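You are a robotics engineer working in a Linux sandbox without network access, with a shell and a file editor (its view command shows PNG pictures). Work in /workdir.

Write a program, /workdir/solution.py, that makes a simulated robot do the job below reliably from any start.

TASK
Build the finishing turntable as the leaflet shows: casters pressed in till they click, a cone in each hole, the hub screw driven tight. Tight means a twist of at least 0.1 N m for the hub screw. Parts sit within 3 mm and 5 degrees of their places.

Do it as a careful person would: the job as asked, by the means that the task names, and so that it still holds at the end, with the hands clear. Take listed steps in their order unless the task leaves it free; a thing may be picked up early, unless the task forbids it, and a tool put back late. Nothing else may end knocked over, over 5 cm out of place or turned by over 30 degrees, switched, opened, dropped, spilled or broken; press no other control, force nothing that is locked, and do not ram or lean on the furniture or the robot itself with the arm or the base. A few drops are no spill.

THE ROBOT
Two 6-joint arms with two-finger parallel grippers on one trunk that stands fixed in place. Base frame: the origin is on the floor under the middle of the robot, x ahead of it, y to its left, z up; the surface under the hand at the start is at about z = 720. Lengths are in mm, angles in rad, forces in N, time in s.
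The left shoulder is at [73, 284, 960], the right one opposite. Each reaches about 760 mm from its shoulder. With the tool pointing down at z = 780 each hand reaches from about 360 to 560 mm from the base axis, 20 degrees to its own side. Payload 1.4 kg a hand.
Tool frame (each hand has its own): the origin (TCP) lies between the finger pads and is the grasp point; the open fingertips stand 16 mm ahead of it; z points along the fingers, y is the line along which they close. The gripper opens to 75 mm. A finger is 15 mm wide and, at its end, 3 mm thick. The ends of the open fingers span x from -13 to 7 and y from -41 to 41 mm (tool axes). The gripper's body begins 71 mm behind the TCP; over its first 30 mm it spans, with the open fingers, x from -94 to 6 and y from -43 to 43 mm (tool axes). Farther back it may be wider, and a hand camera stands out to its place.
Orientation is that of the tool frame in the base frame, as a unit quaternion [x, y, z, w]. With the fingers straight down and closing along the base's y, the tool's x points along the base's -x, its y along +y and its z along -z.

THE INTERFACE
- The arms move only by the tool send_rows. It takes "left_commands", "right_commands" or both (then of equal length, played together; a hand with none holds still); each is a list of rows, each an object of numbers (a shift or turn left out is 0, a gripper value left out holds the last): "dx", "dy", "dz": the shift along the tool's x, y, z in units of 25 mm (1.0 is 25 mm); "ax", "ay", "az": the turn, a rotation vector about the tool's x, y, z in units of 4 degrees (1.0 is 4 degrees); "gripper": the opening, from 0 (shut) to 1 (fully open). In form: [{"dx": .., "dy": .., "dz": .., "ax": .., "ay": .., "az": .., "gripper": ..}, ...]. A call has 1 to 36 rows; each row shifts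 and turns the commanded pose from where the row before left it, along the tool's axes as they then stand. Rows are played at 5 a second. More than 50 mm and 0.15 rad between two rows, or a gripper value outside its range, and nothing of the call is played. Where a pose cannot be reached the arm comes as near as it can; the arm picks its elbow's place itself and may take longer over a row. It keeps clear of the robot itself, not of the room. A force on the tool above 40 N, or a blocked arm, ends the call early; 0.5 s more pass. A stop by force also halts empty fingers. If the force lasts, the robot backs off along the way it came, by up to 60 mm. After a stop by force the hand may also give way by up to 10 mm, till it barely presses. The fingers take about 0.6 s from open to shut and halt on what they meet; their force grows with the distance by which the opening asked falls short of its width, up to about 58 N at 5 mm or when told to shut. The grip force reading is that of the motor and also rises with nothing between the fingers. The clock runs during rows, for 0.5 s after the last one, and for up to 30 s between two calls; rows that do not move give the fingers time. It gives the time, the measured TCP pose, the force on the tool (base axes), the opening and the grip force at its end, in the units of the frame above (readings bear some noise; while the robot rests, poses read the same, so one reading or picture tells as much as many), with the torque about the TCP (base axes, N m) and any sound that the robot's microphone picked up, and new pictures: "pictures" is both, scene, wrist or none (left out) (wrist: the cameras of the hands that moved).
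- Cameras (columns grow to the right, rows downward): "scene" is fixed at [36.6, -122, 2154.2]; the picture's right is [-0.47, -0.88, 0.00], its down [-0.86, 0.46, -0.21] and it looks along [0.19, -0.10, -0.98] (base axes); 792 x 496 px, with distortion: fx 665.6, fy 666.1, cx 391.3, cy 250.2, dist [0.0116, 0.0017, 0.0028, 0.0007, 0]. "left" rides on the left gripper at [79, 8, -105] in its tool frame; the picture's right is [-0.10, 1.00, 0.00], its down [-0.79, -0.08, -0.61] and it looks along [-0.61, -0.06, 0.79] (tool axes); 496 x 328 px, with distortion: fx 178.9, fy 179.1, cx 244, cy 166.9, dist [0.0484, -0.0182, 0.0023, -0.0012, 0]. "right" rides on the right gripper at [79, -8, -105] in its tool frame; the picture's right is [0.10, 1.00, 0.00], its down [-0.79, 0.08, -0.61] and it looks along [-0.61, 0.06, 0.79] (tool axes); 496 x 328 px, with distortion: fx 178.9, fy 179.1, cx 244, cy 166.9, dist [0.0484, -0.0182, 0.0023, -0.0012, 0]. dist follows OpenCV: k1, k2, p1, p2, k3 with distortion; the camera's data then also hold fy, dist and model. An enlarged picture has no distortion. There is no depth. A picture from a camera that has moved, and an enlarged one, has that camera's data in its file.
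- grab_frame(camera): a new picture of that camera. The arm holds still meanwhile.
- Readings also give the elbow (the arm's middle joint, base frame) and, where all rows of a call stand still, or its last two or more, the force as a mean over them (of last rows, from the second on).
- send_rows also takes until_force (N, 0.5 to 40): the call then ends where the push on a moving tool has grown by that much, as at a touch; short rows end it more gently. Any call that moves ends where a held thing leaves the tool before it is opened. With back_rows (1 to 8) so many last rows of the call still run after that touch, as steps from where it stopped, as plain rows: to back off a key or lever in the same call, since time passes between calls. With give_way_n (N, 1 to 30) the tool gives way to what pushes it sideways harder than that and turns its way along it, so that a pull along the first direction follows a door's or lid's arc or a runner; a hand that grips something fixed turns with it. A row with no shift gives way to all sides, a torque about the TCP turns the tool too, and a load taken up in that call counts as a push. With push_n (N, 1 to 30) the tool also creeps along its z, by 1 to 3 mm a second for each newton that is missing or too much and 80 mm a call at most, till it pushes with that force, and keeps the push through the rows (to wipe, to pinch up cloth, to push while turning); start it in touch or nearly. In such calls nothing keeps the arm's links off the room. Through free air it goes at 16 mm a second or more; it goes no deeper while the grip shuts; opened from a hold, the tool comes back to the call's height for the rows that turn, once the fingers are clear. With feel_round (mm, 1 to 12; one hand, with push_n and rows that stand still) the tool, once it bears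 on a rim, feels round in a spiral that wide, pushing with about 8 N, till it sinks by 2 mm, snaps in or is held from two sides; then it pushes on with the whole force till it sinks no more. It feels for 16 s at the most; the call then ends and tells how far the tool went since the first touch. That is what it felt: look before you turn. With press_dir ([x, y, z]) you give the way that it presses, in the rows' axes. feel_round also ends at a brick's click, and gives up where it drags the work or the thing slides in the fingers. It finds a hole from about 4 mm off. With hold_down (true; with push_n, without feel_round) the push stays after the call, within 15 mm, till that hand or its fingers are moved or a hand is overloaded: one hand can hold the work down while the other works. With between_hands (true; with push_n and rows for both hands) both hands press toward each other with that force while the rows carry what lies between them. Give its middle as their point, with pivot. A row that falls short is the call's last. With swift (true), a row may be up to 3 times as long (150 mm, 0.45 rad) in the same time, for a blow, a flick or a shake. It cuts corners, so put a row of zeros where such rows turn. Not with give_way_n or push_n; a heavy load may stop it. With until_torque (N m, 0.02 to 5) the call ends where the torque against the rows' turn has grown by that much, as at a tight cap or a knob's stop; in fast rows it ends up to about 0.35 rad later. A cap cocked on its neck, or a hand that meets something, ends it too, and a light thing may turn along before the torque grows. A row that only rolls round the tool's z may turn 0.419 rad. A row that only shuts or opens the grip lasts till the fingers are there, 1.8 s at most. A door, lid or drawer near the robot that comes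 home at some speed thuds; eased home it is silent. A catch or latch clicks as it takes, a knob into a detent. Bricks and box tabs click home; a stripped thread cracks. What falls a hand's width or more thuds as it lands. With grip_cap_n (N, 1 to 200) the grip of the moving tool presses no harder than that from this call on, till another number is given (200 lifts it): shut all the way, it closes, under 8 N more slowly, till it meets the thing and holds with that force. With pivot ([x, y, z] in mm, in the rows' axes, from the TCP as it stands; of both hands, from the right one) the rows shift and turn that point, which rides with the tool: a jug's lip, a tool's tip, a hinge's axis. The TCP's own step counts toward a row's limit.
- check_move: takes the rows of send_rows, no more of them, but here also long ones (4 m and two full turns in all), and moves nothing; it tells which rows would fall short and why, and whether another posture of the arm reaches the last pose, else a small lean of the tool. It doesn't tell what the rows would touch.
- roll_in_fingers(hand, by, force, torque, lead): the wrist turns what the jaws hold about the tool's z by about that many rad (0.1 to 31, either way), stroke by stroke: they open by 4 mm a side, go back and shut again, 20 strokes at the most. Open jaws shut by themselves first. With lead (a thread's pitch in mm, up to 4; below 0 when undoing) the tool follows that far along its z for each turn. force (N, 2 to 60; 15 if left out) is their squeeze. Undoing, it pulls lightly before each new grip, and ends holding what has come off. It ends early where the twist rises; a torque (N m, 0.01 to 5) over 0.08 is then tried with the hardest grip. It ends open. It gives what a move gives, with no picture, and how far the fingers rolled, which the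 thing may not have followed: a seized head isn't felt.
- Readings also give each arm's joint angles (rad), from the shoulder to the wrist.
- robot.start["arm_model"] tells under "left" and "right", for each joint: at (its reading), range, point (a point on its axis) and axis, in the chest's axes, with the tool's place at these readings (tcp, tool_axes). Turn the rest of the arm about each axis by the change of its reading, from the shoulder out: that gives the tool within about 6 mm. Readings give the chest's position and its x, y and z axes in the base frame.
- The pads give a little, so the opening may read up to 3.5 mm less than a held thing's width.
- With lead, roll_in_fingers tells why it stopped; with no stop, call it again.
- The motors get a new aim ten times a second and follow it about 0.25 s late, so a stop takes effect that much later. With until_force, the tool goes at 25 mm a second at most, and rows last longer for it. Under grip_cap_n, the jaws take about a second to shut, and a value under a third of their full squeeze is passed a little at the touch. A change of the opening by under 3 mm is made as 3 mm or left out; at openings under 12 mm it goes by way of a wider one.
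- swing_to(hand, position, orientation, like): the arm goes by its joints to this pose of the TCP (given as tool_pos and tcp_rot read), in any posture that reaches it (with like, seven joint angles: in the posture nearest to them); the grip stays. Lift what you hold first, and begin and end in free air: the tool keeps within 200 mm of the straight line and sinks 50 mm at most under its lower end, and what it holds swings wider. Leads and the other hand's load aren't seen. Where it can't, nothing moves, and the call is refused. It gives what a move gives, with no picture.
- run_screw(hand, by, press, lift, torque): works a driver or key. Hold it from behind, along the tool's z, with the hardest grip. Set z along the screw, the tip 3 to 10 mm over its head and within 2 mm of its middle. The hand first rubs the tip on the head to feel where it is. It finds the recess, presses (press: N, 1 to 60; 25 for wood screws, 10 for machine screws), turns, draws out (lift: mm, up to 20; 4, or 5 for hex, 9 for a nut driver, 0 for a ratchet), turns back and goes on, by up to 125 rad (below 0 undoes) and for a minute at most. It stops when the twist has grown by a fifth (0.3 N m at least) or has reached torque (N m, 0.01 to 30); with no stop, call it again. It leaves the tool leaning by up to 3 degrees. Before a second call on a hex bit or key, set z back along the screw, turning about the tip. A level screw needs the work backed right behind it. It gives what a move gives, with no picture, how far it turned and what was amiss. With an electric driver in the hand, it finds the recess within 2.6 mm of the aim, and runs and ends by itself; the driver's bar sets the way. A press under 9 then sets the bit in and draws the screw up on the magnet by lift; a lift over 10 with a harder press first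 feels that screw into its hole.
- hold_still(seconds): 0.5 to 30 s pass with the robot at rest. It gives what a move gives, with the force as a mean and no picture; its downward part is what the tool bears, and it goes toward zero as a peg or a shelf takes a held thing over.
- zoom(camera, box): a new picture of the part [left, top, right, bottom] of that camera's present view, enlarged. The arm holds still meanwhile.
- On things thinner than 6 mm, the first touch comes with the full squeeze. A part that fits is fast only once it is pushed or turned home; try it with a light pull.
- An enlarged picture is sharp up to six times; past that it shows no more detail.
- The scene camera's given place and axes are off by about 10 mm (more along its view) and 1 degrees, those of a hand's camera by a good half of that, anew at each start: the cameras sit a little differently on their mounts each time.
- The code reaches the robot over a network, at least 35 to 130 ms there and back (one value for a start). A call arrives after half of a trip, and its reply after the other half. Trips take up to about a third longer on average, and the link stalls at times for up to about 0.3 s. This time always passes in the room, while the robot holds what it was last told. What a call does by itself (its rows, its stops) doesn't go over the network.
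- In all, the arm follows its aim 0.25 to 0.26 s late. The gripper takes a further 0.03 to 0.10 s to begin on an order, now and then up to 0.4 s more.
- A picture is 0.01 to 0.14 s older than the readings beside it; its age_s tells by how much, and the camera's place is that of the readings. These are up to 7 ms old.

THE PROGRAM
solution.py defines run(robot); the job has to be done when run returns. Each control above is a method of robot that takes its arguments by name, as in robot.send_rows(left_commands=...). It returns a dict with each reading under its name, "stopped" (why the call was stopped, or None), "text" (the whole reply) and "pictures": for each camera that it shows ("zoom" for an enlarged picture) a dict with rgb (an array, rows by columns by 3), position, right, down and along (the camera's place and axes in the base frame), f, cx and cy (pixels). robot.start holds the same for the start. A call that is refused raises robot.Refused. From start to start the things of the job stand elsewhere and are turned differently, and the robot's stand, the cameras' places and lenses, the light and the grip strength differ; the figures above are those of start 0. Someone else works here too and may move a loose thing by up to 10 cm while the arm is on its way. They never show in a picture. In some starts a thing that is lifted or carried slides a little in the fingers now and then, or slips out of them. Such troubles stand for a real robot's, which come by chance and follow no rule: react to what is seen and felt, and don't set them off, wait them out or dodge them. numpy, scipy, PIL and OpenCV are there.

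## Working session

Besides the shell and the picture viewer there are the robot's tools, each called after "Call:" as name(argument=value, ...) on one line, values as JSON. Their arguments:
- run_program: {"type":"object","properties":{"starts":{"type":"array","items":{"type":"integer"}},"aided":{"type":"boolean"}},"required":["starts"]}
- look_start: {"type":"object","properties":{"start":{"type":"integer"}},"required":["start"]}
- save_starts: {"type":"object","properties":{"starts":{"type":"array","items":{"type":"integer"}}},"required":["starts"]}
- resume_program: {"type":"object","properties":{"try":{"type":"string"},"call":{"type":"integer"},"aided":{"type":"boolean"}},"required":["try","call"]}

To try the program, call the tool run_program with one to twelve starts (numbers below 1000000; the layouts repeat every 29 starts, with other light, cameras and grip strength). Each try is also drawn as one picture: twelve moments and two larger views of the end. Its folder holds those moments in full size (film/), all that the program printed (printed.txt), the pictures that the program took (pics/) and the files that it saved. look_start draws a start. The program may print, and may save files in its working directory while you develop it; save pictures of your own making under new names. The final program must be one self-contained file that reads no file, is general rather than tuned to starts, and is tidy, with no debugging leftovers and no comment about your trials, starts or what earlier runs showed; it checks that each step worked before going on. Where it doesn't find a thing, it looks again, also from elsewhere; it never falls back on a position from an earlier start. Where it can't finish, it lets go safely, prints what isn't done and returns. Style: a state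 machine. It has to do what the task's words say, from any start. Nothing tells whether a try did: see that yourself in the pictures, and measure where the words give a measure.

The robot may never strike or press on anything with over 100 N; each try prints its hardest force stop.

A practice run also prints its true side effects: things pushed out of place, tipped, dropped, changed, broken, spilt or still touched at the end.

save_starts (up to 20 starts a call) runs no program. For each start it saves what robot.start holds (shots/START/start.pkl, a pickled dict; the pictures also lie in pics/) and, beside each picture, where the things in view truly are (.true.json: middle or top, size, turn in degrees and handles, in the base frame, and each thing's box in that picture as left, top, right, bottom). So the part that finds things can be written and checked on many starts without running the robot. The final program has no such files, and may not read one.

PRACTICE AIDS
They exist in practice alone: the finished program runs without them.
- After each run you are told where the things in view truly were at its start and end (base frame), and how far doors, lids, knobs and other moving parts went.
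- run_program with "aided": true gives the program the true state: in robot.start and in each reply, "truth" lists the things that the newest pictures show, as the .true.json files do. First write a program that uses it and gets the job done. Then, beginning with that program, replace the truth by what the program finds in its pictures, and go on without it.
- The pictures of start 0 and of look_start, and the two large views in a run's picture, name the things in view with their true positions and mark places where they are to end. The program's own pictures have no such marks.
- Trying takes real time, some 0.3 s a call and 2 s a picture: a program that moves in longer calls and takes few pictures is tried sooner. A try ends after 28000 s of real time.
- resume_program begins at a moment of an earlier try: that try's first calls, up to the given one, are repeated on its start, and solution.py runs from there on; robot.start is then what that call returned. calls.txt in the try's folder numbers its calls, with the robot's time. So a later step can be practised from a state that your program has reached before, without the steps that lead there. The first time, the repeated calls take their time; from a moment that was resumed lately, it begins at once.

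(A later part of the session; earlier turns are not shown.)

```bash
cd /workdir; cat src/l_cell.py src/m_plan.py
```

```text
# ---------------------------------------------------------------- the robot at its table

class Cell:
    """Both arms and all that they know of the table."""

    STATIONS = ((300, 380, -3), (420, 300, 8), (500, 380, 20), (500, 130, 20), (390, 80, 13), (300, 150, -2))
    STATION_HEIGHT, TILES = 1005, ((28, 0, 244, 143), (244, 0, 460, 143))
    HOLED = (BASE, PLATTER, CASTER_TRAY, CONE_TRAY)
    MOUNTED, REACH = TABLE + 35, 780

    def __init__(self, robot):
        start = robot.start
        self.scene = Scene()
        self.calibration = Calibration({hand: inverse(read_pose(start, hand)) @ picture_pose(start["pictures"][hand])
                                        for hand in SIDES})
        self.arms = {hand: Hand(robot, hand, self.calibration, self.scene) for hand in SIDES}
        self.survey, self.trays, self.levels = [], {}, {BASE: TABLE, PLATTER: TABLE}

    def other(self, arm):
        return self.arms["left" if arm.hand == "right" else "right"]

    def make_way(self, arm):
        """Park the other arm unless it holds something, and tell the scene where to reckon with the arms."""
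        other = self.other(arm)
        if not other.held:
            arm.note_place(arm.q)
            other.park()
        arm.note_place(arm.parked)
        other.note_place(other.q if other.held else other.parked)

    def view_of(self, arm, target, distance, radius, opening=None, **wishes):
        """A picture of a point from a well-chosen place, or None if the arm has none."""
        self.make_way(arm)
        for q in islice(arm.viewpoints(target, distance, **wishes), 4):
            try:
                arm.travel(q, opening)
            except NoWay:
                continue
            return arm.look(target, radius)
        return None

    def sight(self, target, distance, radius, **wishes):
        """A picture of a point by the nearest empty hand that gets one."""
        arms = sorted((arm for arm in self.arms.values() if not arm.held), key=lambda arm: length(target - shoulder(arm.side)))
        for arm, eased_wishes in [(arm, more) for more in ({}, {"margin": 12}) for arm in arms]:
            view = self.view_of(arm, target, distance, radius, **{**wishes, **eased_wishes})
            if view:
                return view
        raise NoWay(f"no camera gets a sight of {target.round()}")

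    # ------------------------------------------------------------ the first look round

    def sweep(self, farther):
        """Pictures of the whole table from high above it, with the hands pitched so much (degrees) farther out."""
        views = []
        for arm in self.arms.values():
            self.make_way(arm)
            for x, y, pitch in self.STATIONS:
                pose = hand_pose([x, y * arm.side, self.STATION_HEIGHT], 0, pitch + farther)
                arm.follow(arm.between(arm.q, joints_for(arm.side, pose)), arm.FULL_OPENING)
                views += [arm.picture(tile) for tile in self.TILES]
            arm.follow(arm.between(arm.q, arm.parked))
        return views

    def calibrate(self, views):
        """Learn the arms' errors from the plates that these views show, and place those plates in the scene."""
        calibration = self.calibration
        self.survey += views
        for view in views:
            calibration.locate(view)
            holes = find_holes(view, TABLE + 18)
            for plate in self.HOLED:
                fit = find_plate(plate, view, holes, TABLE)
                if fit:
                    calibration.add(view, plate, fit)
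        calibration.solve()
        self.survey = [view for view in self.survey if not any(np.allclose(view.q, q) for q in calibration.doubted)]
        for view in self.survey:
            calibration.locate(view)
        for plate, spot in calibration.latest.items():
            self.scene.set_fixture(plate, calibration.spots[spot])

    def place_fixtures(self):
        """Find the trays and the driver in the survey, and map what else stands about."""
        scene = self.scene
        for tray in (CASTER_TRAY, CONE_TRAY, HUB_TRAY):
            known = scene.fixtures.pop(tray, None)
            fits = [fit_pose(tray, known.pose, self.survey, LEVEL, (1.2,))] if tray in self.calibration.latest else []
            if not fits or fits[0].support < 0.4:
                fits.append(find_outline(tray, self.survey, scene.covered(scene.fixtures.values(), 4)))
            fit = max(fits, key=lambda fit: fit.support)
            if fit.support > 0.3:
                scene.set_fixture(tray, fit.pose)
                self.trays[tray] = Thing(tray, fit.pose)
        for shape, pose in zip((BLOCK, DRIVER), find_driver(self.survey) or ()):
            scene.set_fixture(shape, pose)
        scene.map_clutter(self.survey)

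    def study_base(self):
        """Look at the base with both hands from several sides, which ties the arms to each other."""
        for arm in self.arms.values():
            views = []
            for slant, opening in ((30, 42), (30, 20), (45, 68), (10, 75)):
                target = self.scene.fixtures[BASE].middle
                view = self.view_of(arm, target, 320, 125, opening, slant=slant, unlike=views, margin=60)
                views += [view] if view else []
            self.calibration.find_fingers(arm.hand, views)
            self.calibrate(views)

    # ------------------------------------------------------------ keeping up with things

    @property
    def platter_is_mounted(self):
        return self.levels[PLATTER] == self.MOUNTED

    def place_plate(self, plate, pose):
        """Note a plate's pose; the base stays under a mounted platter."""
        self.scene.set_fixture(plate, pose)
        if plate is PLATTER and self.platter_is_mounted:
            self.scene.set_fixture(BASE, placed(self.scene.fixtures[BASE].pose, [*place(pose)[:2], TABLE]))

    def lay_platter(self, pose, level):
        """Note that the platter has come to lie at a level, or anyhow (None). Mounted, it hides the casters."""
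        self.levels[PLATTER] = level
        self.place_plate(PLATTER, pose if level is None else levelled(pose, level))
        if self.platter_is_mounted:
            self.scene.fitted = [seat for seat in self.scene.fitted if seat.shape is SLEEVE]

    def fit_plate(self, plate, view, span, spin=6, pose=None):
        """A plate's fit in a view, up to a span (mm) from a pose or from where it was. The base may have spun that
        far (degrees), and the platter by any angle."""
        pose = self.scene.fixtures[plate].pose if pose is None else pose
        seats = [seat for seat in self.scene.fitted if seat.plate is plate]
        view = view.without([hull for arm in self.arms.values() if arm.held and arm.hand != view.hand
                             for hull in arm.held.shape.hulls(arm.pose @ arm.held.pose) + FINGERS.hulls(arm.pose, arm.opening)])

        def fitted(shape, start, view):
            anchor = start if self.levels[plate] is None else levelled(start, self.levels[plate])
            return fit_pose(shape, start, [view], spread_matrix((0.5, 0.5, 3), (3, 3, 2)), (2.5, 1.5, 1.0, 0.6), anchor)

        laden = Laden(plate, seats)
        if plate is not PLATTER:
            return fitted(laden, next(likely_poses(laden, view, pose, span, spin)), view)
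        bare = view.without_yellow()
        filled = [any(np.allclose(seat.foot[:2], hole) for seat in seats) for hole in PLATTER.holes]
        start = turn_platter(view, fitted(PLATTER_RIM, next(likely_poses(PLATTER_RIM, bare, pose, span, 0)), bare).pose, filled)
        starts = start @ turn(2, np.radians(np.arange(-6, 6.1)))
        return fitted(laden, starts[edge_score(laden.edges(view, start), starts, view, 1.2).argmax()], view)

    def track(self, plate, view, span=5.0, spin=6):
        """Follow a plate in a view; tells whether it was there. Its edges show less well from low down."""
        fit = self.fit_plate(plate, view, span, spin)
        there = fit.support > np.interp(unit(view.eye - place(fit.pose))[2], (0.4, 0.65), (0.36, 0.5))
        if there:
            self.place_plate(plate, fit.pose)
        return there

    def relate_platter(self, arm, height):
        """Place the base by how the other hand sees it lie to the held platter, which rests that high above it."""
        own = arm.pose @ arm.held.pose
        view = self.other(arm).look(place(own) - [0, 0, 20], 130)
        base = self.fit_plate(BASE, view, 6)
        view = view.without(FINGERS.hulls(arm.pose, arm.opening) + PLATTER.hulls(own)[1:])
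        seen = fit_pose(PLATTER, placed(own, [*place(own)[:2], base.pose[2, 3] + height]), [view],
                        spread_matrix((0.5, 0.5, 3), (5, 5, 0.2)), (7.0, 4.0, 2.5, 1.5, 1.0))
        if min(base.support, seen.support) > 0.35:
            self.place_plate(BASE, shift(*place(own) - place(seen.pose)) @ base.pose)

    def relate_bit(self, arm, mouth):
        """Correct the held driver's pose by how the other hand sees its bit stand beside the mouth of the block's hole."""
        block, own = self.scene.fixtures[BLOCK], arm.pose @ arm.held.pose
        try:
            view = self.sight(place(mouth) + [0, 0, 15], 220, 95, slant=50, skip=[block])
        except NoWay:
            return
        top, pose = placed(mouth, [*place(mouth)[:2], TABLE + BLOCK.thickness]), placed(block.pose, [*place(mouth)[:2], TABLE])
        pin(view, BLOCK, pose, [], 24)
        if pin(view, Hole(BLOCK.hole_radius), top, [(BLOCK, pose)], 4) > 0.3:
            tip, support = find_bit([view], placed(own, [*place(own)[:2], top[2, 3]]), 16)
            change = (view.at_height(view.project(place(tip)), top[2, 3]) - place(own)) * [1, 1, 0]
            if support > 0.35 and length(change) < 25:
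                arm.held.pose = inverse(arm.pose) @ shift(*change) @ own

    def search_plate(self, plate, view):
        """A plate's best fit in a view, however far it has been moved."""
        shape, spin = (PLATTER_RIM, 0) if plate is PLATTER else (plate, 36)
        starts = islice(likely_poses(shape, view, self.scene.fixtures[plate].pose, 130, spin, 22), 5)
        return max((self.fit_plate(plate, view, 6, 6, start) for start in starts), key=lambda fit: fit.support * min(fit.in_sight, 0.6))

    def spot_platter(self, view):
        """Find the loose platter by its holes; after a fall it may lean on something, or sit on its sleeve."""
        fit = find_plate(PLATTER, view, find_holes(view, TABLE + 25), TABLE + 13, (15, 30))
        if fit:
            spot, flat = place(fit.pose), tilt_of(fit.pose) < 3
            seat = [*self.scene.fixtures[BASE].middle[:2], self.MOUNTED]
            self.lay_platter(fit.pose, TABLE if flat and spot[2] < TABLE + 7 else self.MOUNTED if flat and length(spot - seat) < 10 else None)
        return bool(fit)

    def refind(self, plate):
        """Look for a plate that is no longer where it was."""
        views = []
        for _ in range(3):
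            views.append(self.sight(self.scene.fixtures[plate].middle, 330, 230, slant=15, unlike=views, apart=25, margin=50))
            if plate is PLATTER and not self.platter_is_mounted and self.spot_platter(views[-1]):
                return None
            fit = self.search_plate(plate, views[-1])
            if fit.support > 0.5 and fit.in_sight > 0.4:
                return self.place_plate(plate, fit.pose)
        raise Trouble(f"the {plate.name} isn't to be seen near its last place")

    def refind_driver(self):
        views = []
        for _ in range(2):
            views.append(self.sight(self.scene.fixtures[BLOCK].middle, 380, 230, slant=40, unlike=views, margin=70,
                                    skip=[self.scene.fixtures[BLOCK], self.scene.fixtures[DRIVER]]))
        for shape, pose in zip((BLOCK, DRIVER), find_driver(views) or ()):
            self.scene.set_fixture(shape, pose)

    def adjust_trays(self, views, point):
        """Place the trays beside a point as close views show them, which is some millimetres from where the survey did."""
        for tray in (tray for tray in self.trays.values() if tray.distance(point[None])[0] < 35):
            bare = [view.without([hull for part in self.scene.loose for hull in part.hulls()]) for view in views]
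            fit = fit_pose(tray.shape, tray.pose, bare, spread_matrix((0.05, 0.05, 1.5), (3, 3, 0.3)), (5.0, 3.0, 1.8, 1.0))
            if fit.support > 0.44 and fit.count > 20:
                self.scene.set_fixture(tray.shape, levelled(fit.pose, TABLE))

    def notice(self, views, wanted, near, radius, least=0.36):
        """Find the loose parts that views show round a point, in place of those known there."""
        scene = self.scene
        found = find_parts(scene, [Evidence(view, scene) for view in views], wanted, near, radius, least)
        found = [part for part in found if min(length(part.middle - shoulder(side)) for side in SIDES.values()) < self.REACH]
        scene.loose = [part for part in scene.loose if length((part.middle - near)[:2]) > 0.7 * radius
                       and all(new.distance(part.middle[None])[0] > 5 for new in found)]
        scene.loose += [Thing(part.shape, part.pose, part.agreement) for part in found]

    def follow_part(self, arm, part):
        """Fit a part anew in a picture by the hand that is about to take it."""
        if part.shape is PLATTER:
            there = self.track(PLATTER, arm.look(part.middle, 110), 8)
        else:
            pose = relocate(self.scene, part, arm.look(part.middle, 0.65 * part.shape.extent + 14))
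            there = pose is not None
            part.pose = pose if there else part.pose
        if not there:
            raise Trouble(f"the {part.shape.name} isn't under the hand")

    def look_into(self, seats):
        """For some seats of one plate: the part, if any, that pictures from two sides show at each, as a pose in the seat's axes."""
        plate, single, wide, sights = seats[0].plate, len(seats) == 1, [], []
        for _ in range(2):
            middle = np.mean([seat.middle for seat in seats], 0)
            wide.append(self.sight(middle, 190 if single else 270, 120, slant=32, unlike=wide, apart=50, skip=seats))
            if not self.track(plate, wide[-1], 8, 12):
                self.refind(plate)
                raise Trouble(f"the {plate.name} had moved")
            view = self.arms[wide[-1].hand].look(seats[0].middle, 36) if single else wide[-1]
            sights.append([view.from_frame(seat.pose) for seat in seats])
        return [seat.find(views) for seat, views in zip(seats, zip(*sights))]
# ---------------------------------------------------------------- planning

EASY, WORTH_A_DETOUR, SETTING_DOWN, DEAD_END = 7.0, 16.0, 6.0, 200.0
Push = namedtuple("Push", "cost arm pose")


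def cheapest(options):
    return min(options, key=lambda option: option.cost, default=None)


def plan_move(cell, part, takings, seats, impatience):
    """The best next move for a part, given some arms' ways to take it: into one of the seats, the far
    ones first, or onto the table as a step toward them, which costs so much more. None if there is no such move."""
    takings = {arm: ways for arm, ways in takings.items() if len(ways.costs)}
    if not takings:
        return None
    origin = shoulder(min(takings, key=lambda arm: takings[arm].costs.min()).side)
    least, moves = min(ways.costs.min() for ways in takings.values()), []
    for rank, seat in enumerate(sorted(seats, key=lambda seat: -length(seat.middle - origin))):
        for arm, ways in takings.items():
            moves += arm.transfers(part, ways, ways_round(seat.pose), 0.5 * rank, seat)
        if moves and cheapest(moves).cost < least + EASY:
            break
    if not moves or cheapest(moves).cost > least + WORTH_A_DETOUR + impatience:
        moves += detours(cell, part, takings, seats, impatience)
    return cheapest(moves)


def detours(cell, part, takings, seats, impatience=0.0):
    """Each arm's best way to set a part down on the table, with a view to the moves that must follow."""
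    shape = part.shape
    spots = cell.scene.free_spots(part, (part.middle + seats[0].middle) / 2, 6)
    if not len(spots):
        return []
    spot, heading, tilt = grid(range(len(spots)), range(0, 360, 30), shape.stages).T
    rests = leaning(np.c_[spots[spot], np.zeros(len(spot))], heading, tilt) @ shift(z=-shape.middle[0, 2])
    rests[:, 2, 3] += TABLE - shape.hulls(rests)[0][..., 2].min(1)
    rests, goals = spun(rests, [0, 180]), np.concatenate([ways_round(seat.pose)[::2] for seat in seats[::2]])
    tables = []
    for arm in cell.arms.values():
        grasps, pad_cost = arm.grasps(shape, 2, 10)
        there = arm.ease_table(rests, grasps, shape.width + 14, [part])[1].reshape(len(grasps), -1, 2).min(2)
        tables.append((there, pad_cost, arm.ease_table(goals, grasps, shape.width + arm.RELEASE, [part], seated=True)[1].min(1)))
    there, pad_cost, home = (np.concatenate(column) for column in zip(*tables))
    stop = SETTING_DOWN + 3.0 * (tilt == 0) * (shape in (CONE, CASTER))
    further = np.full(len(tilt), DEAD_END)
    for _ in range(3):
        onward = np.minimum(home, (there + further).min(1))
        further = np.minimum(stop + (there + (pad_cost + onward)[:, None]).min(0), DEAD_END)
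    return [move for arm, ways in takings.items() for move in arm.transfers(part, ways.thinned(), rests, np.repeat(further, 2) + impatience)]


def plan_shedding(cell, arm):
    """A way to bring the held part down to the table anyhow, as near to one of its rests as the hand allows."""
    part = Thing(arm.held.shape, arm.pose @ arm.held.pose)
    spots = np.r_[cell.scene.free_spots(part, part.middle, 8), [part.middle[:2]]]
    spot, yaw, pitch = grid(range(len(spots)), range(0, 360, 30), range(-40, 56, 4)).T
    T = hand_pose(np.c_[spots[spot], np.zeros(len(spot))], yaw, pitch)
    fingers, opening = FINGERS.spheres(arm.opening), part.shape.width + arm.RELEASE
    T[:, 2, 3] = TABLE + 1 - np.minimum(arm.held.shape.hulls(T @ arm.held.pose)[0][..., 2].min(1),
                                        (carry(T, fingers[:, :3])[..., 2] - fingers[:, 3]).min(1))
    costs = arm.ease(T, opening) + abs(tilt_of(T @ arm.held.pose)[:, None] - part.shape.stages).min(1)
    return Transfer(arm, costs.min(), arm.holding()[0], T[costs.argmin()], None)


def plan_push(arm, point):
    """The best pose for pressing down on a point with the shut fingertips."""
    yaw, pitch = grid(np.arange(0, 360, 15), np.arange(-10, 31, 5)).T
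    T = hand_pose(point, yaw, pitch) @ shift(*-arm.FINGERTIPS)
    cost = arm.ease(raised(T, 6), 0) + (pitch / 8) ** 2 + 0.5 * length(joints_for(arm.side, T) - arm.q)
    return Push(cost.min(), arm, T[cost.argmin()])


def driver_cost(arm, T, opening, strain=0.0):
    """The cost of tool poses for working with the driver, which may be pressed down with a force (N)."""
    q, fine = arm.reaches(T, 0.02)
    cost = np.full(len(T), np.inf)
    if fine.any():
        q = q[fine]
        pressed = q + arm.jacobian(q, [0, 0, 0])[..., 5] * -1e-3 * strain / arm.STIFFNESS
        gaps = np.minimum(arm.clearance(q, opening), arm.clearance(pressed, opening))
        cost[fine] = arm.awkwardness(q) + np.where(gaps > 2, 0.04 * np.maximum(15 - gaps, 0) ** 2, np.inf)
    return cost


def plan_driving(arm, takings, top):
    """The best way to stand the driver on the screw's top, given some ways to take it."""
    T = spun(placed(np.eye(4), top), np.arange(0, 360, 10)) @ inverse(takings.grasps)[:, None]
    flat = T.reshape(-1, 4, 4)
    costs = driver_cost(arm, flat, DRIVER.width, 20.0) + np.where(arm.reaches(raised(flat, 30), 0.0)[1], 0, np.inf)
    costs = costs.reshape(T.shape[:2]) + takings.costs[:, None]
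    if not np.isfinite(costs).any():
        return []
    row, column = np.unravel_index(costs.argmin(), costs.shape)
    return [Transfer(arm, costs[row, column], takings[row], T[row, column], None)]


def driver_takings(arm, driver):
    """Ways to take the driver by its body from the side and to draw it out of its block."""
    height, pitch, heading = grid(DRIVER.grips, range(40, 76, 5), range(0, 360, 90)).T
    grasps = inverse(shift(z=height) @ hand_pose(np.zeros(3), heading, pitch) @ shift(z=-2))
    T = driver.pose @ inverse(grasps)
    costs = driver_cost(arm, T, 60) + ((pitch - 55) / 15) ** 2 + 3 * (heading % 180 > 0)
    for other in (raised(T, DRIVER.DRAW), T @ shift(z=-DRIVER.APPROACH)):
        q, fine = arm.reaches(other, 0.0)
        costs += np.where(fine, 0.5 * arm.awkwardness(q), np.inf)
    return Takings(costs, grasps, T, np.full(len(T), arm.FULL_OPENING))[np.isfinite(costs)]
```

```bash
cd /workdir; cat src/k_hand.py; cat dev/job.py | head -150
```

```text
# ---------------------------------------------------------------- taking and placing parts

def heading_of(T):
    return np.degrees(np.arctan2(T[..., 1, 2], T[..., 0, 2]))


def spun(poses, angles):
    return (poses[..., None, :, :] @ turn(2, np.radians(angles))).reshape(-1, 4, 4)


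def ways_round(pose):
    """Poses that look the same as a turned part's pose, and whose y is about level."""
    level = leaning(place(pose), heading_of(pose), tilt_of(pose))
    if not 12 < tilt_of(pose) < 168:
        return spun(level, np.arange(0, 360, 15))
    return spun(level, np.add.outer([0, 180], [-24, -12, 0, 12, 24]).ravel())


class Takings:
    """Ways to take a part: their costs, the part's poses in the fingers, the tool's poses, and the openings."""

    def __init__(self, costs, grasps, poses, openings):
        self.costs, self.grasps, self.poses, self.openings = costs, grasps, poses, openings

    def __getitem__(self, keep):
        return Takings(self.costs[keep], self.grasps[keep], self.poses[keep], self.openings[keep])

    def thinned(self):
        """The two best for each lean of the part in the fingers."""
        alike = self.grasps[:, :3, 2] @ self.grasps[:, :3, 2].T > 0.999
        return self[(alike & (self.costs < self.costs[:, None])).sum(1) < 2]


class Transfer:
    """A way for an arm to move a part: how it is taken, the tool's pose at which it is set down,
    the seat that it goes into (None on the table), and the cost of it all."""

    def __init__(self, arm, cost, taking, setting, seat):
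        self.arm, self.cost, self.setting, self.seat = arm, cost, setting, seat
        self.grasp, self.taking, self.opening = taking.grasps, taking.poses, taking.openings


class Hand(Pilot):
    """An arm that takes parts and sets them in."""

    PADS = np.array([[-1, 11, 0], [-1, 12.8, 1], [-3.5, 13, 2], [1.8, 13, 2]])
    FINGERTIPS = np.array([-1.0, 0.0, FINGERS.TIP])
    SIGHT_LINE = np.array([0, 0, 14]) + np.linspace(0.2, 0.8, 7)[:, None] * [79, 0, -119]
    RELEASE, HOPELESS, HOVER, DROP = 9.0, 45.0, 6.0, 2.0

    def grasps(self, shape, pads=4, step=5, twists=(0,)):
        """A part's possible poses in the fingers, and their costs by twist and by the place on the pads (x, z, cost).
        From its top, it is taken at its first height only."""
        ways = grid(range(pads), shape.grips, np.arange(-180, 180, step), twists)
        pad, height, lean, twist = ways[(ways[:, 1] == shape.grips[0]) | (abs(ways[:, 2]) > 45)].T
        x, z, cost = self.PADS[pad.astype(int)].T
        poses = shift(x, 0, z) @ inverse(hand_pose(np.zeros(3), 0, lean)) @ turn(0, np.radians(twist)) @ shift(z=-height)
        return poses, cost + abs(twist) / 6

    def ease(self, T, opening, skip=(), lift=30.0, short=0.0):
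        """The cost of working at tool poses, or so much short of them: infinite out of reach, and high close to anything."""
        T = raised(T, short)
        cost = np.full(len(T), np.inf)
        likely = np.nonzero((T[:, 2, 2] < -0.45) & (abs(T[:, 2, 1]) < 0.5))[0]
        likely = likely[joint_room(joints_for(self.side, T[likely])) > -0.08]
        for some in np.array_split(likely, len(likely) // 800 + 1):
            q, fine = self.reaches(T[some], 0.05)
            lifted, fine_too = self.reaches(raised(T[some], lift), 0.03)
            fine &= fine_too
            if fine.any():
                q, lifted, some = q[fine], lifted[fine], some[fine]
                gaps = self.gaps(q, opening, skip)
                blind = self.scene.distance(carry(T[some], self.SIGHT_LINE), [*skip, *self.scene.arms.values()]).min(1) < 3
                slant = np.degrees(np.arccos(np.minimum(-T[some, 2, 2], 1)))
                cost[some] = (0.004 * (np.maximum(6 - gaps, 0) ** 2).sum(1) + 12 * np.maximum(0.8 - gaps.min(1), 0)
                              + (slant / 25) ** 2 * np.where(T[some, 2, 0] < 0, 1.3, 1) + 25 * T[some, 2, 1] ** 2
                              + np.maximum(self.awkwardness(q), self.awkwardness(lifted)) + 8 * blind)
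        return cost

    def ease_table(self, poses, grasps, opening, skip, lift=30.0, short=0.0, seated=False):
        """The tool's poses and their costs for each grasp (rows) and each of a part's poses (columns).
        A seat is hard to see and to find with a hand that lies flat."""
        T = poses @ inverse(grasps)[:, None]
        costs = self.ease(T.reshape(-1, 4, 4), opening, skip, lift, short).reshape(T.shape[:2])
        return T, costs + seated * (np.maximum(142 - tilt_of(T), 0) / 6) ** 2

    def takings(self, part, desperate):
        """The best way to take a part by each grasp that this hand can use. Desperate ways pass closer to other
        things, and may meet the part twisted, so that it turns as the fingers shut."""
        twists = np.arange(-44, 45, 11) if desperate else [0]
        grasps, pad_cost = self.grasps(part.shape, twists=twists)
        poses, openings = ways_round(part.pose), part.shape.width + np.array([14.0, 7.0]) + 0.4 * max(twists)
        if part.shape is SLEEVE:
            poses = np.r_[poses, ways_round(part.pose @ shift(z=SLEEVE.height) @ turn(1, np.pi))]
        (T, wide), (_, narrow) = (self.ease_table(poses, grasps, opening, [part]) for opening in openings)
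        for costs, opening in zip((wide, narrow), openings):
            costs[costs < 99] += 0.2 * np.maximum(5 - self.side_gaps(T[costs < 99], opening, part), 0) ** 2
        costs = np.c_[wide, narrow + 2]
        which, column = np.divmod(costs.argmin(1), len(poses))
        takings = Takings(pad_cost + costs.min(1), grasps, T[np.arange(len(T)), column], openings[which])
        return takings[takings.costs < self.HOPELESS * (2.2 if desperate else 1)]

    def side_gaps(self, T, opening, part):
        """How far the fingers' ends pass beside things, at tool poses round a part; raised a little, they are clear of what lies below."""
        spheres = FINGERS.spheres(opening)
        spheres = spheres[spheres[:, 2] > -10]
        points = carry(raised(T, 6), spheres[:, :3])
        return (self.scene.distance(points, [part, *self.scene.arms.values()]) - spheres[:, 3]).min(1) if len(T) else np.zeros(0)

    def widest(self, T, part, least):
        """The widest opening worth having to go round a part at a tool pose."""
        openings = np.maximum(part.shape.width + np.array([22, 14, 0]), least)
        gaps = np.array([[self.gaps(self.joints(T[None]), opening, [part]).min(), *self.side_gaps(T[None], opening, part)]
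                         for opening in openings])
        return openings[np.argmax((gaps > np.minimum(gaps[-1] - 0.3, [4, 5.5])).all(1))]

    def holding(self):
        """The present grasp as the only way to take the held part."""
        return Takings(np.zeros(1), self.held.pose[None], self.pose[None], np.array([self.opening]))

    def transfers(self, part, takings, goals, further=0.0, seat=None):
        """The best way, if there is one, to bring a part to one of the goal poses, each with a further cost."""
        lift = seat.entry + 22 if seat else 30.0
        T, costs = self.ease_table(goals, takings.grasps, part.shape.width + self.RELEASE, [part], lift, self.DROP, bool(seat))
        totals = np.where(costs < self.HOPELESS, costs + takings.costs[:, None] + further, np.inf)
        if not np.isfinite(totals).any():
            return []
        row, column = np.unravel_index(totals.argmin(), totals.shape)
        return [Transfer(self, totals[row, column], takings[row], T[row, column], seat)]

    def rise(self, height, pace=40.0):
        self.follow(next(self.escapes(self.q, height, pace)))

    def hover(self, T, least, most, opening=None):
        """Travel to above a tool pose, as high within these bounds as the arm gets there."""
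        q, fine = self.reaches(raised(T, np.linspace(least, most, 6)), 0.0)
        if not fine.any():
            raise NoWay(f"the {self.hand} arm doesn't reach far enough")
        self.travel(q[fine][-1], opening)

    def pinched(self, pose):
        """The point on the axis of a part (pose in the tool's axes) that lies between the pads."""
        return place(pose) + pose[:3, 2] * (pose[:3, 2] @ ([0, 0, 11] - place(pose)))

    def grip(self, part):
        """Shut the fingers on a part, which squares itself between them, and take up its weight."""
        self.rest(3, 0)
        pose, width = inverse(self.pose) @ part.pose, part.shape.width
        span = np.ptp(part.shape.hulls(pose)[0][:, 1]) if isinstance(part.shape, Solid) else width
        if not width - 4.5 < self.opening < max(width + 1.5, span - 2):
            raise Trouble(f"the fingers shut to {self.opening} mm on the {part.shape.name}")
        middle = self.pinched(pose)
        squared = nudged(np.eye(4), np.r_[np.cross(pose[:3, 2], unit(pose[:3, 2] * [1, 0, 1])), 0, 0, 0])
        self.held = Thing(part.shape, shift(*middle * [1, 0, 1]) @ squared @ shift(*-middle) @ pose)
        self.scene.remove(part)
        self.reorder(self.order + self.bearing(self.q) / self.STIFFNESS)

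    def lift(self, height, pace=25.0):
        """Rise by a short way first, and let go of a held thing that doesn't come along."""
        start = self.pose[2, 3]
        self.rise(30, pace)
        if self.held and self.pose[2, 3] < start + 12:
            raise Trouble(f"what the hand took for the {self.let_go().shape.name} doesn't come up")
        if height > 40:
            self.rise(height - 30)

    def has_lost(self):
        return bool(self.held) and self.opening < self.held.shape.width - 4.5

    def inspect(self):
        """Measure where the held part sits, as it may have slid or turned between the pads; gives the share
        of its edges that the picture bears out."""
        held = self.held
        if self.has_lost():
            raise Trouble(f"the {held.shape.name} has left the fingers")
        view = Arm.look(self, carry(self.pose, held.middle[None])[0], 0.65 * held.shape.extent + 14)
        pad, axis = self.pinched(held.pose), held.pose[:3, 2]
        prior = spread_matrix((1, 2, 10), 1e3, view.tool[:3, :3] @ np.c_[np.cross([0, 1, 0], axis), [0, 1, 0], axis]) \
            + spread_matrix(1e3, (1.5, 0.7, 1.0), view.tool[:3, :3])
        fit = fit_pose(held.shape, view.tool @ held.pose, [view], prior, (2.5, 1.5, 1.0, 0.6))
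        if fit.support < (0.45 if held.shape is SCREW else 0.6):
            x, z, lean = grid(pad[0] + np.arange(-6, 6.1), np.arange(min(pad[2], 12) - 4, FINGERS.TIP + 1), np.arange(-16, 17, 4)).T
            poses = view.tool @ shift(x, 0, z) @ turn(1, np.radians(lean)) @ shift(*-pad * [1, 0, 1]) @ held.pose
            start = poses[edge_score(held.shape.edges(view, fit.pose), poses, view, 0.8).argmax()]
            slid = fit_pose(held.shape, start, [view], prior, (1.5, 1.0, 0.6))
            fit = slid if slid.support > fit.support + 0.1 else fit
        if fit.support > 0.4:
            held.pose = inverse(view.tool) @ fit.pose
        return fit.support

    @property
    def foot(self):
        return place(self.pose @ self.held.pose)

    def upright_at(self, goal):
        """The tool pose, turned as little as can be, at which the held part has the goal's place and axis."""
        part = self.pose @ self.held.pose
        return placed(nudged(part, np.r_[np.cross(part[:3, 2], goal[:3, 2]), 0, 0, 0]), place(goal)) @ inverse(self.held.pose)

    def approach(self, goal):
        """Come to about where the shoulder alone will sink the held thing, upright, to the goal, unless it is there."""
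        point = place(self.held.pose)
        way = self.sinking(point)[0]
        T = shift(*-self.HOVER * way) @ self.upright_at(goal)
        step = step_between(self.pose @ shift(*point), T @ shift(*point))
        if length(step[:3]) > 0.05 or abs(step[5]) > 6 or length(step[3:] + way * step[5]) > 5:
            self.move(T, 12)

    def aim(self, goal, tolerance=0.45):
        """Hover just where the shoulder alone will sink the held thing's foot to the goal."""
        point = place(self.held.pose)
        self.approach(goal)
        self.steer(place(goal) - self.HOVER * self.sinking(point)[0], point, (4.0, tolerance, tolerance), 7)

    def sink_to(self, height, beyond=0.0, rows=4):
        self.sink(place(self.held.pose), self.foot[2] - height, beyond, rows)

    def peck(self, rim):
        """Lower the held part onto a hole's rim at that height, and press it straight down if it has begun
        to enter; gives how deep it has sunk."""
        self.sink_to(rim, 0.022, 6)
        if 1.2 < rim - self.foot[2] < 5:
            self.relax()
            self.press([0, 0, -8], place(self.held.pose), 0.8)
        return rim - self.foot[2]

    def touch_at(self, height):
        """Correct the held part's depth in front of the camera, given the height at which its foot stands."""
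        sight = unit(self.foot - place(self.pose @ inverse(self.calibration.tool_in_camera(self.hand))))
        change = np.clip((height - self.foot[2]) * sight[2] / (sight[2] ** 2 + 0.1), -5, 5) * sight
        self.held.pose = inverse(self.pose) @ shift(*change) @ self.pose @ self.held.pose

    def lower_into(self, goal, slack):
        """Lower the held part, whose foot has found its hole, bit by bit till it is within some slack of the goal's
        depth, and ease it to all sides where it sticks; gives how high above that depth it has come to rest."""
        sides = list(np.r_[np.zeros((1, 3)), ring(1.5, 0, 3)])
        while sides and self.foot[2] > goal[2, 3] + slack:
            start = self.foot
            stage = min(start[2] - goal[2, 3] + 3, 16)
            self.move(self.upright_at(placed(goal, start + sides[0] - [0, 0, stage])), 6)
            if self.foot[2] > max(start[2] - stage / 2, goal[2, 3] + slack):
                self.relax()
                sides.pop(0)
        return self.foot[2] - goal[2, 3]

    def let_go(self, room=RELEASE):
        """Hand the held thing's weight over and open by some room without stirring it; gives the thing as it was left."""
        thing, self.held = Thing(self.held.shape, self.pose @ self.held.pose), None
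        self.relax()
        self.rest(3, max(thing.shape.width, self.opening) + room)
        return thing
# ---- dev wrapper for the whole job
import zlib as _zl, io as _io, os as _os, resource as _res
NAMES={'painting cone':CONE,'ball caster':CASTER,'bronze sleeve':SLEEVE,'hub washer':WASHER,'hub screw':SCREW,'turntable platter':PLATTER,'turntable base':BASE}
SHAPES={s.name:s for s in (BASE,PLATTER,PLATTER_RIM,CASTER_TRAY,CONE_TRAY,HUB_TRAY,BLOCK,DRIVER,HEAD,*KIT)}
_G=globals()
class Stop(BaseException): pass
class _P(_pk.Pickler):
    def persistent_id(s,o):
        if o is s.job.robot: return ('robot',)
        if o is s.job.scene.ground: return ('ground',)
        if isinstance(o,(Plate,Solid,Driver)): return ('shape',o.name)
        if isinstance(o,type) and _G.get(o.__name__) is o: return ('class',o.__name__)
        if isinstance(o,np.ndarray) and o.dtype==np.uint8 and o.ndim==3: return ('zeros',o.shape)
class _U(_pk.Unpickler):
    def persistent_load(s,p):
        return {'robot':lambda:s.robot,'ground':lambda:np.zeros(FINE.shape,np.float32),'shape':lambda:SHAPES[p[1]],'class':lambda:_G[p[1]],'zeros':lambda:np.zeros(p[1],np.uint8)}[p[0]]()
def snapshot(job,state):
    b=_io.BytesIO(); p=_P(b); p.job=job; p.dump(job)
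    with open('states.pkl','ab') as f: _pk.dump((job.robot.n,job.robot.t,state.name,_zl.compress(b.getvalue())),f)
def snapshots(run):
    with open(f'/workdir/runs/{run}/states.pkl','rb') as f:
        while True:
            try: yield _pk.load(f)
            except Exception: return
def restore(blob,robot):
    u=_U(_io.BytesIO(_zl.decompress(blob))); u.robot=robot; job=u.load(); job.scene.lay_ground()
    class R: start=_pk.load(open('/workdir/runs/014_start0/log.pkl','rb'))[2]
    fresh=Job(R)
    for a,b in [(job,fresh),(job.cell,fresh.cell),(job.scene,fresh.scene),*zip(job.cell.arms.values(),fresh.cell.arms.values())]:
        for k,v in vars(b).items():
            if k not in vars(a) and k not in ('steps','filled','cones'): setattr(a,k,v)
    return job
def f1(x): return '('+' '.join('%.1f'%v for v in np.ravel(x))+')'
def f0(x): return '('+' '.join('%.0f'%v for v in np.ravel(x))+')'
def true_near(robot,shape,p):
    ts=[t for t in robot.truth or [] if NAMES.get(t['name']) is shape]
    if not ts: return ''
    t=min(ts,key=lambda t:length(np.array(t['centre'])-p)); return f"T{f0(t['centre'])}t{t['tilt']}"
def around(cls,name,after):
    f=getattr(cls,name) if not isinstance(cls,dict) else cls[name]
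    def g(*a,**k):
        t0=_time.process_time(); r=f(*a,**k); after(r,_time.process_time()-t0,*a,**k); return r
    if isinstance(cls,dict): cls[name]=g
    else: setattr(cls,name,g)
def say(*a): print('   ',*a)
def instrument(robot):
    S={'state':''}
    def kept(v,dt,a,*b,**k): keep(S['state'],v,n=robot.n,held=a.held and (a.held.shape.name,a.held.pose))
    around(Arm,'picture',kept)
    around(Hand,'peck',lambda r,dt,a,rim:say('peck depth %.1f'%r,'#%d'%robot.n))
    steer=Arm.steer
    def st2(a,target,point,tol,*b):
        n=robot.n; m0=target-place(a.pose@shift(*point)); steer(a,target,point,tol,*b); m=target-place(a.pose@shift(*point)); w=a.sinking(point)[0]
        if np.max(tol)>3: m,m0=[np.r_[(x+w*x[2])[:2],x[2]] for x in (m,m0)]
        say('steer',robot.n-n,f1(m0),'->',f1(m),'tilt %.1f'%tilt_of(a.pose@a.held.pose) if a.held else '','J3 %.2f'%a.q[2])
    Arm.steer=st2
    touch=Hand.touch_at
    def tch(a,h):
        b=a.foot; touch(a,h); m=a.foot-place(S['job'].move.seat.mouth); say('touch corr',f1(a.foot-b),'miss',f1(m[:2]))
    Hand.touch_at=tch
    around(Cell,'relate_platter',lambda r,dt,c,a,h:say('touch platter miss',f1(a.foot-place(S['job'].move.seat.mouth))))
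    def filled(r,dt,seat,views):
        fit=fit_pose(seat,np.eye(4) if r is None else r,views,spread_matrix(4,3),(4.0,2.5,1.5,1.0,0.6) if r is None else (0.6,))
        say('seat',seat.holds(r),'%.1f mm %.1f deg %.2f'%(length(carry(fit.pose,seat.shape.middle)-seat.shape.middle)[0],tilt_of(fit.pose),fit.support),f1([cone_votes(v,fit.pose) for v in views]) if seat.shape is CONE else '',f0(seat.middle),true_near(robot,seat.shape,seat.middle))
    around(Seat,'find',filled)
    around(Hand,'lower_into',lambda r,dt,a,g,s:say('lowered %.1f'%r,'#%d'%robot.n))

    def sunk(r,dt,a,h,beyond=0,rows=4):
        if beyond and a.held.shape is SCREW: say('screw foot',f1(a.foot),'#%d'%robot.n)
    around(Hand,'sink_to',sunk)
    around(Job,'start_screw',lambda r,dt,j,rim:say('started',r,'%.1f'%(rim-j.arm.foot[2]),'#%d'%robot.n))
    def insp(r,dt,a):
        p=a.held.pose; say('held %.2f'%r,f1(a.pinched(p)),'lean %.1f %.1f'%(np.degrees(np.arctan2(p[0,2],-p[2,2])),np.degrees(np.arcsin(p[1,2]))),'h %.1f'%((a.pinched(p)-place(p))@p[:3,2]),'w',a.opening)
    around(Hand,'inspect',insp)
    around(Cell,'fit_plate',lambda r,dt,c,plate,view,*b:say('plate',plate.name,'%.2f'%r.support,'sight %.2f'%r.in_sight,f1(step_between(c.scene.fixtures[plate].pose,r.pose)[2:]*[57.3,1,1,1]),'#%d'%robot.n))
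    around(_G,'find_parts',lambda r,dt,sc,*b:say('found %.0fs'%dt,'; '.join(f'{p.shape.name}{f0(p.middle)}t{tilt_of(p.pose):.0f} a{p.agreement:.2f} {true_near(robot,p.shape,p.middle) if len(r)<5 else ""}' for p in r)))
    around(_G,'relocate',lambda r,dt,sc,part,*b:say('reloc',None if r is None else f1(place(r)-place(part.pose))))
    def pm(m,dt,c,part,*b):
        say('plan %.0fs'%dt,m and f"{m.arm.hand} cost {m.cost:.1f} {'seat' if m.seat else 'TABLE'}{f0(place(m.setting@m.grasp))} t{tilt_of(m.setting@m.grasp):.0f} slant {180-tilt_of(m.taking):.0f}/{180-tilt_of(m.setting):.0f} open {m.opening}")
    around(_G,'plan_move',pm)
    around(Cell,'relate_bit',lambda r,dt,c,a,m:say('bit on block, miss',f1(a.foot-place(m)),'#%d'%robot.n))
    around(_G,'pin',lambda r,dt,*b:say('pin %.2f'%r))
    around(_G,'find_bit',lambda r,dt,v,g,s:say('bit %.2f'%r[1],'vs guess',f1(place(r[0])-place(g)),'miss',f1(place(r[0])-place(S['job'].screw_top)),'tilt %.1f'%tilt_of(r[0])))
    around(Hand,'grip',lambda r,dt,a,p:say('grip',a.opening))
    around(Calibration,'find_fingers',lambda r,dt,c,h,v:say('fingers',h,r))
    read=Arm.read
    def rd(a,reply):
        if reply.get('heard') and reply is not getattr(a,'reply',None): say('HEARD',reply['heard'],'#%d'%robot.n)
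        read(a,reply)
    Arm.read=rd
    step=Job.step
    def st(job,state):
        S['state']=state.name; S['job']=job
        if job.cell.survey is None: snapshot(job,state)
        print(f'#{robot.n} {robot.t:.0f}s cpu{_time.process_time():.0f} {state.name}',job.free[0].shape.name if job.free else '',len(job.free))
        age=(_time.time()-T0)/60
        alive=[d for d in _os.listdir('..') if d[:3]==_os.path.basename(_os.getcwd())[:3] and _os.path.exists(f'../{d}/out.txt') and not _os.path.exists(f'../{d}/done')]
        if STOP(job,state) or age>CAP or (age>SOFT and len(alive)<=FEW) or job.troubles>TROUBLES and not job.quitting:
            print('STOPPED age %.0f'%age); raise Stop()
        return step(job,state)
    Job.step=st
    for name in [s.name.lower() for s in State if s is not State.DONE]:
        def wrap(f):
            def g(job):
                try: return f(job)
                except Exception as e:
                    if not isinstance(e,Trouble): _tb.print_exc(file=_sys.stdout)
                    raise
            return g
        setattr(Job,name,wrap(getattr(Job,name)))
    return S
def verdict(robot):
    robot.grab_frame(camera='scene'); T=robot.truth or []
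    get=lambda n:[t for t in T if t['name']==n]
    for n in NAMES:
        print('END',n,' '.join(f"{f0(t['centre'])}t{t['tilt']}" for t in get(n)))
    print('END',[(t['name'][-5:],t['centre'],t.get('tilt',t.get('now'))) for t in T if 'screwdriver' in t['name']])
STOP,CAP,SOFT,FEW,TROUBLES=(lambda job,state:False),85,72,1,24
T0=_time.time()
def PREPARE(job,robot,S): pass
def go(robot):
    S=instrument(robot)
    try:
        if robot.start['time_s']>0:
            run=open('/workdir/resume.txt').read().split()[0]; t=robot.start['time_s']
            n,t0,name,blob=min(snapshots(run),key=lambda s:abs(s[1]-t)+1e-9*s[0]); print('resumed',n,t0,t,name)
            job=restore(blob,robot); robot.n,robot.t=n,t; PREPARE(job,robot,S)
            job.run(State[name])
        else:
            job=Job(robot); PREPARE(job,robot,S); job.run()
    except Stop: pass
    finally:
        print('END t %.0f calls %d cpu %.0f mem %d'%(robot.t,robot.n,_time.process_time(),_res.getrusage(0).ru_maxrss/1024))
        print('END wall %.0f min'%((_time.time()-T0)/60)); open('done','w')
        if robot.truth: verdict(robot)
```

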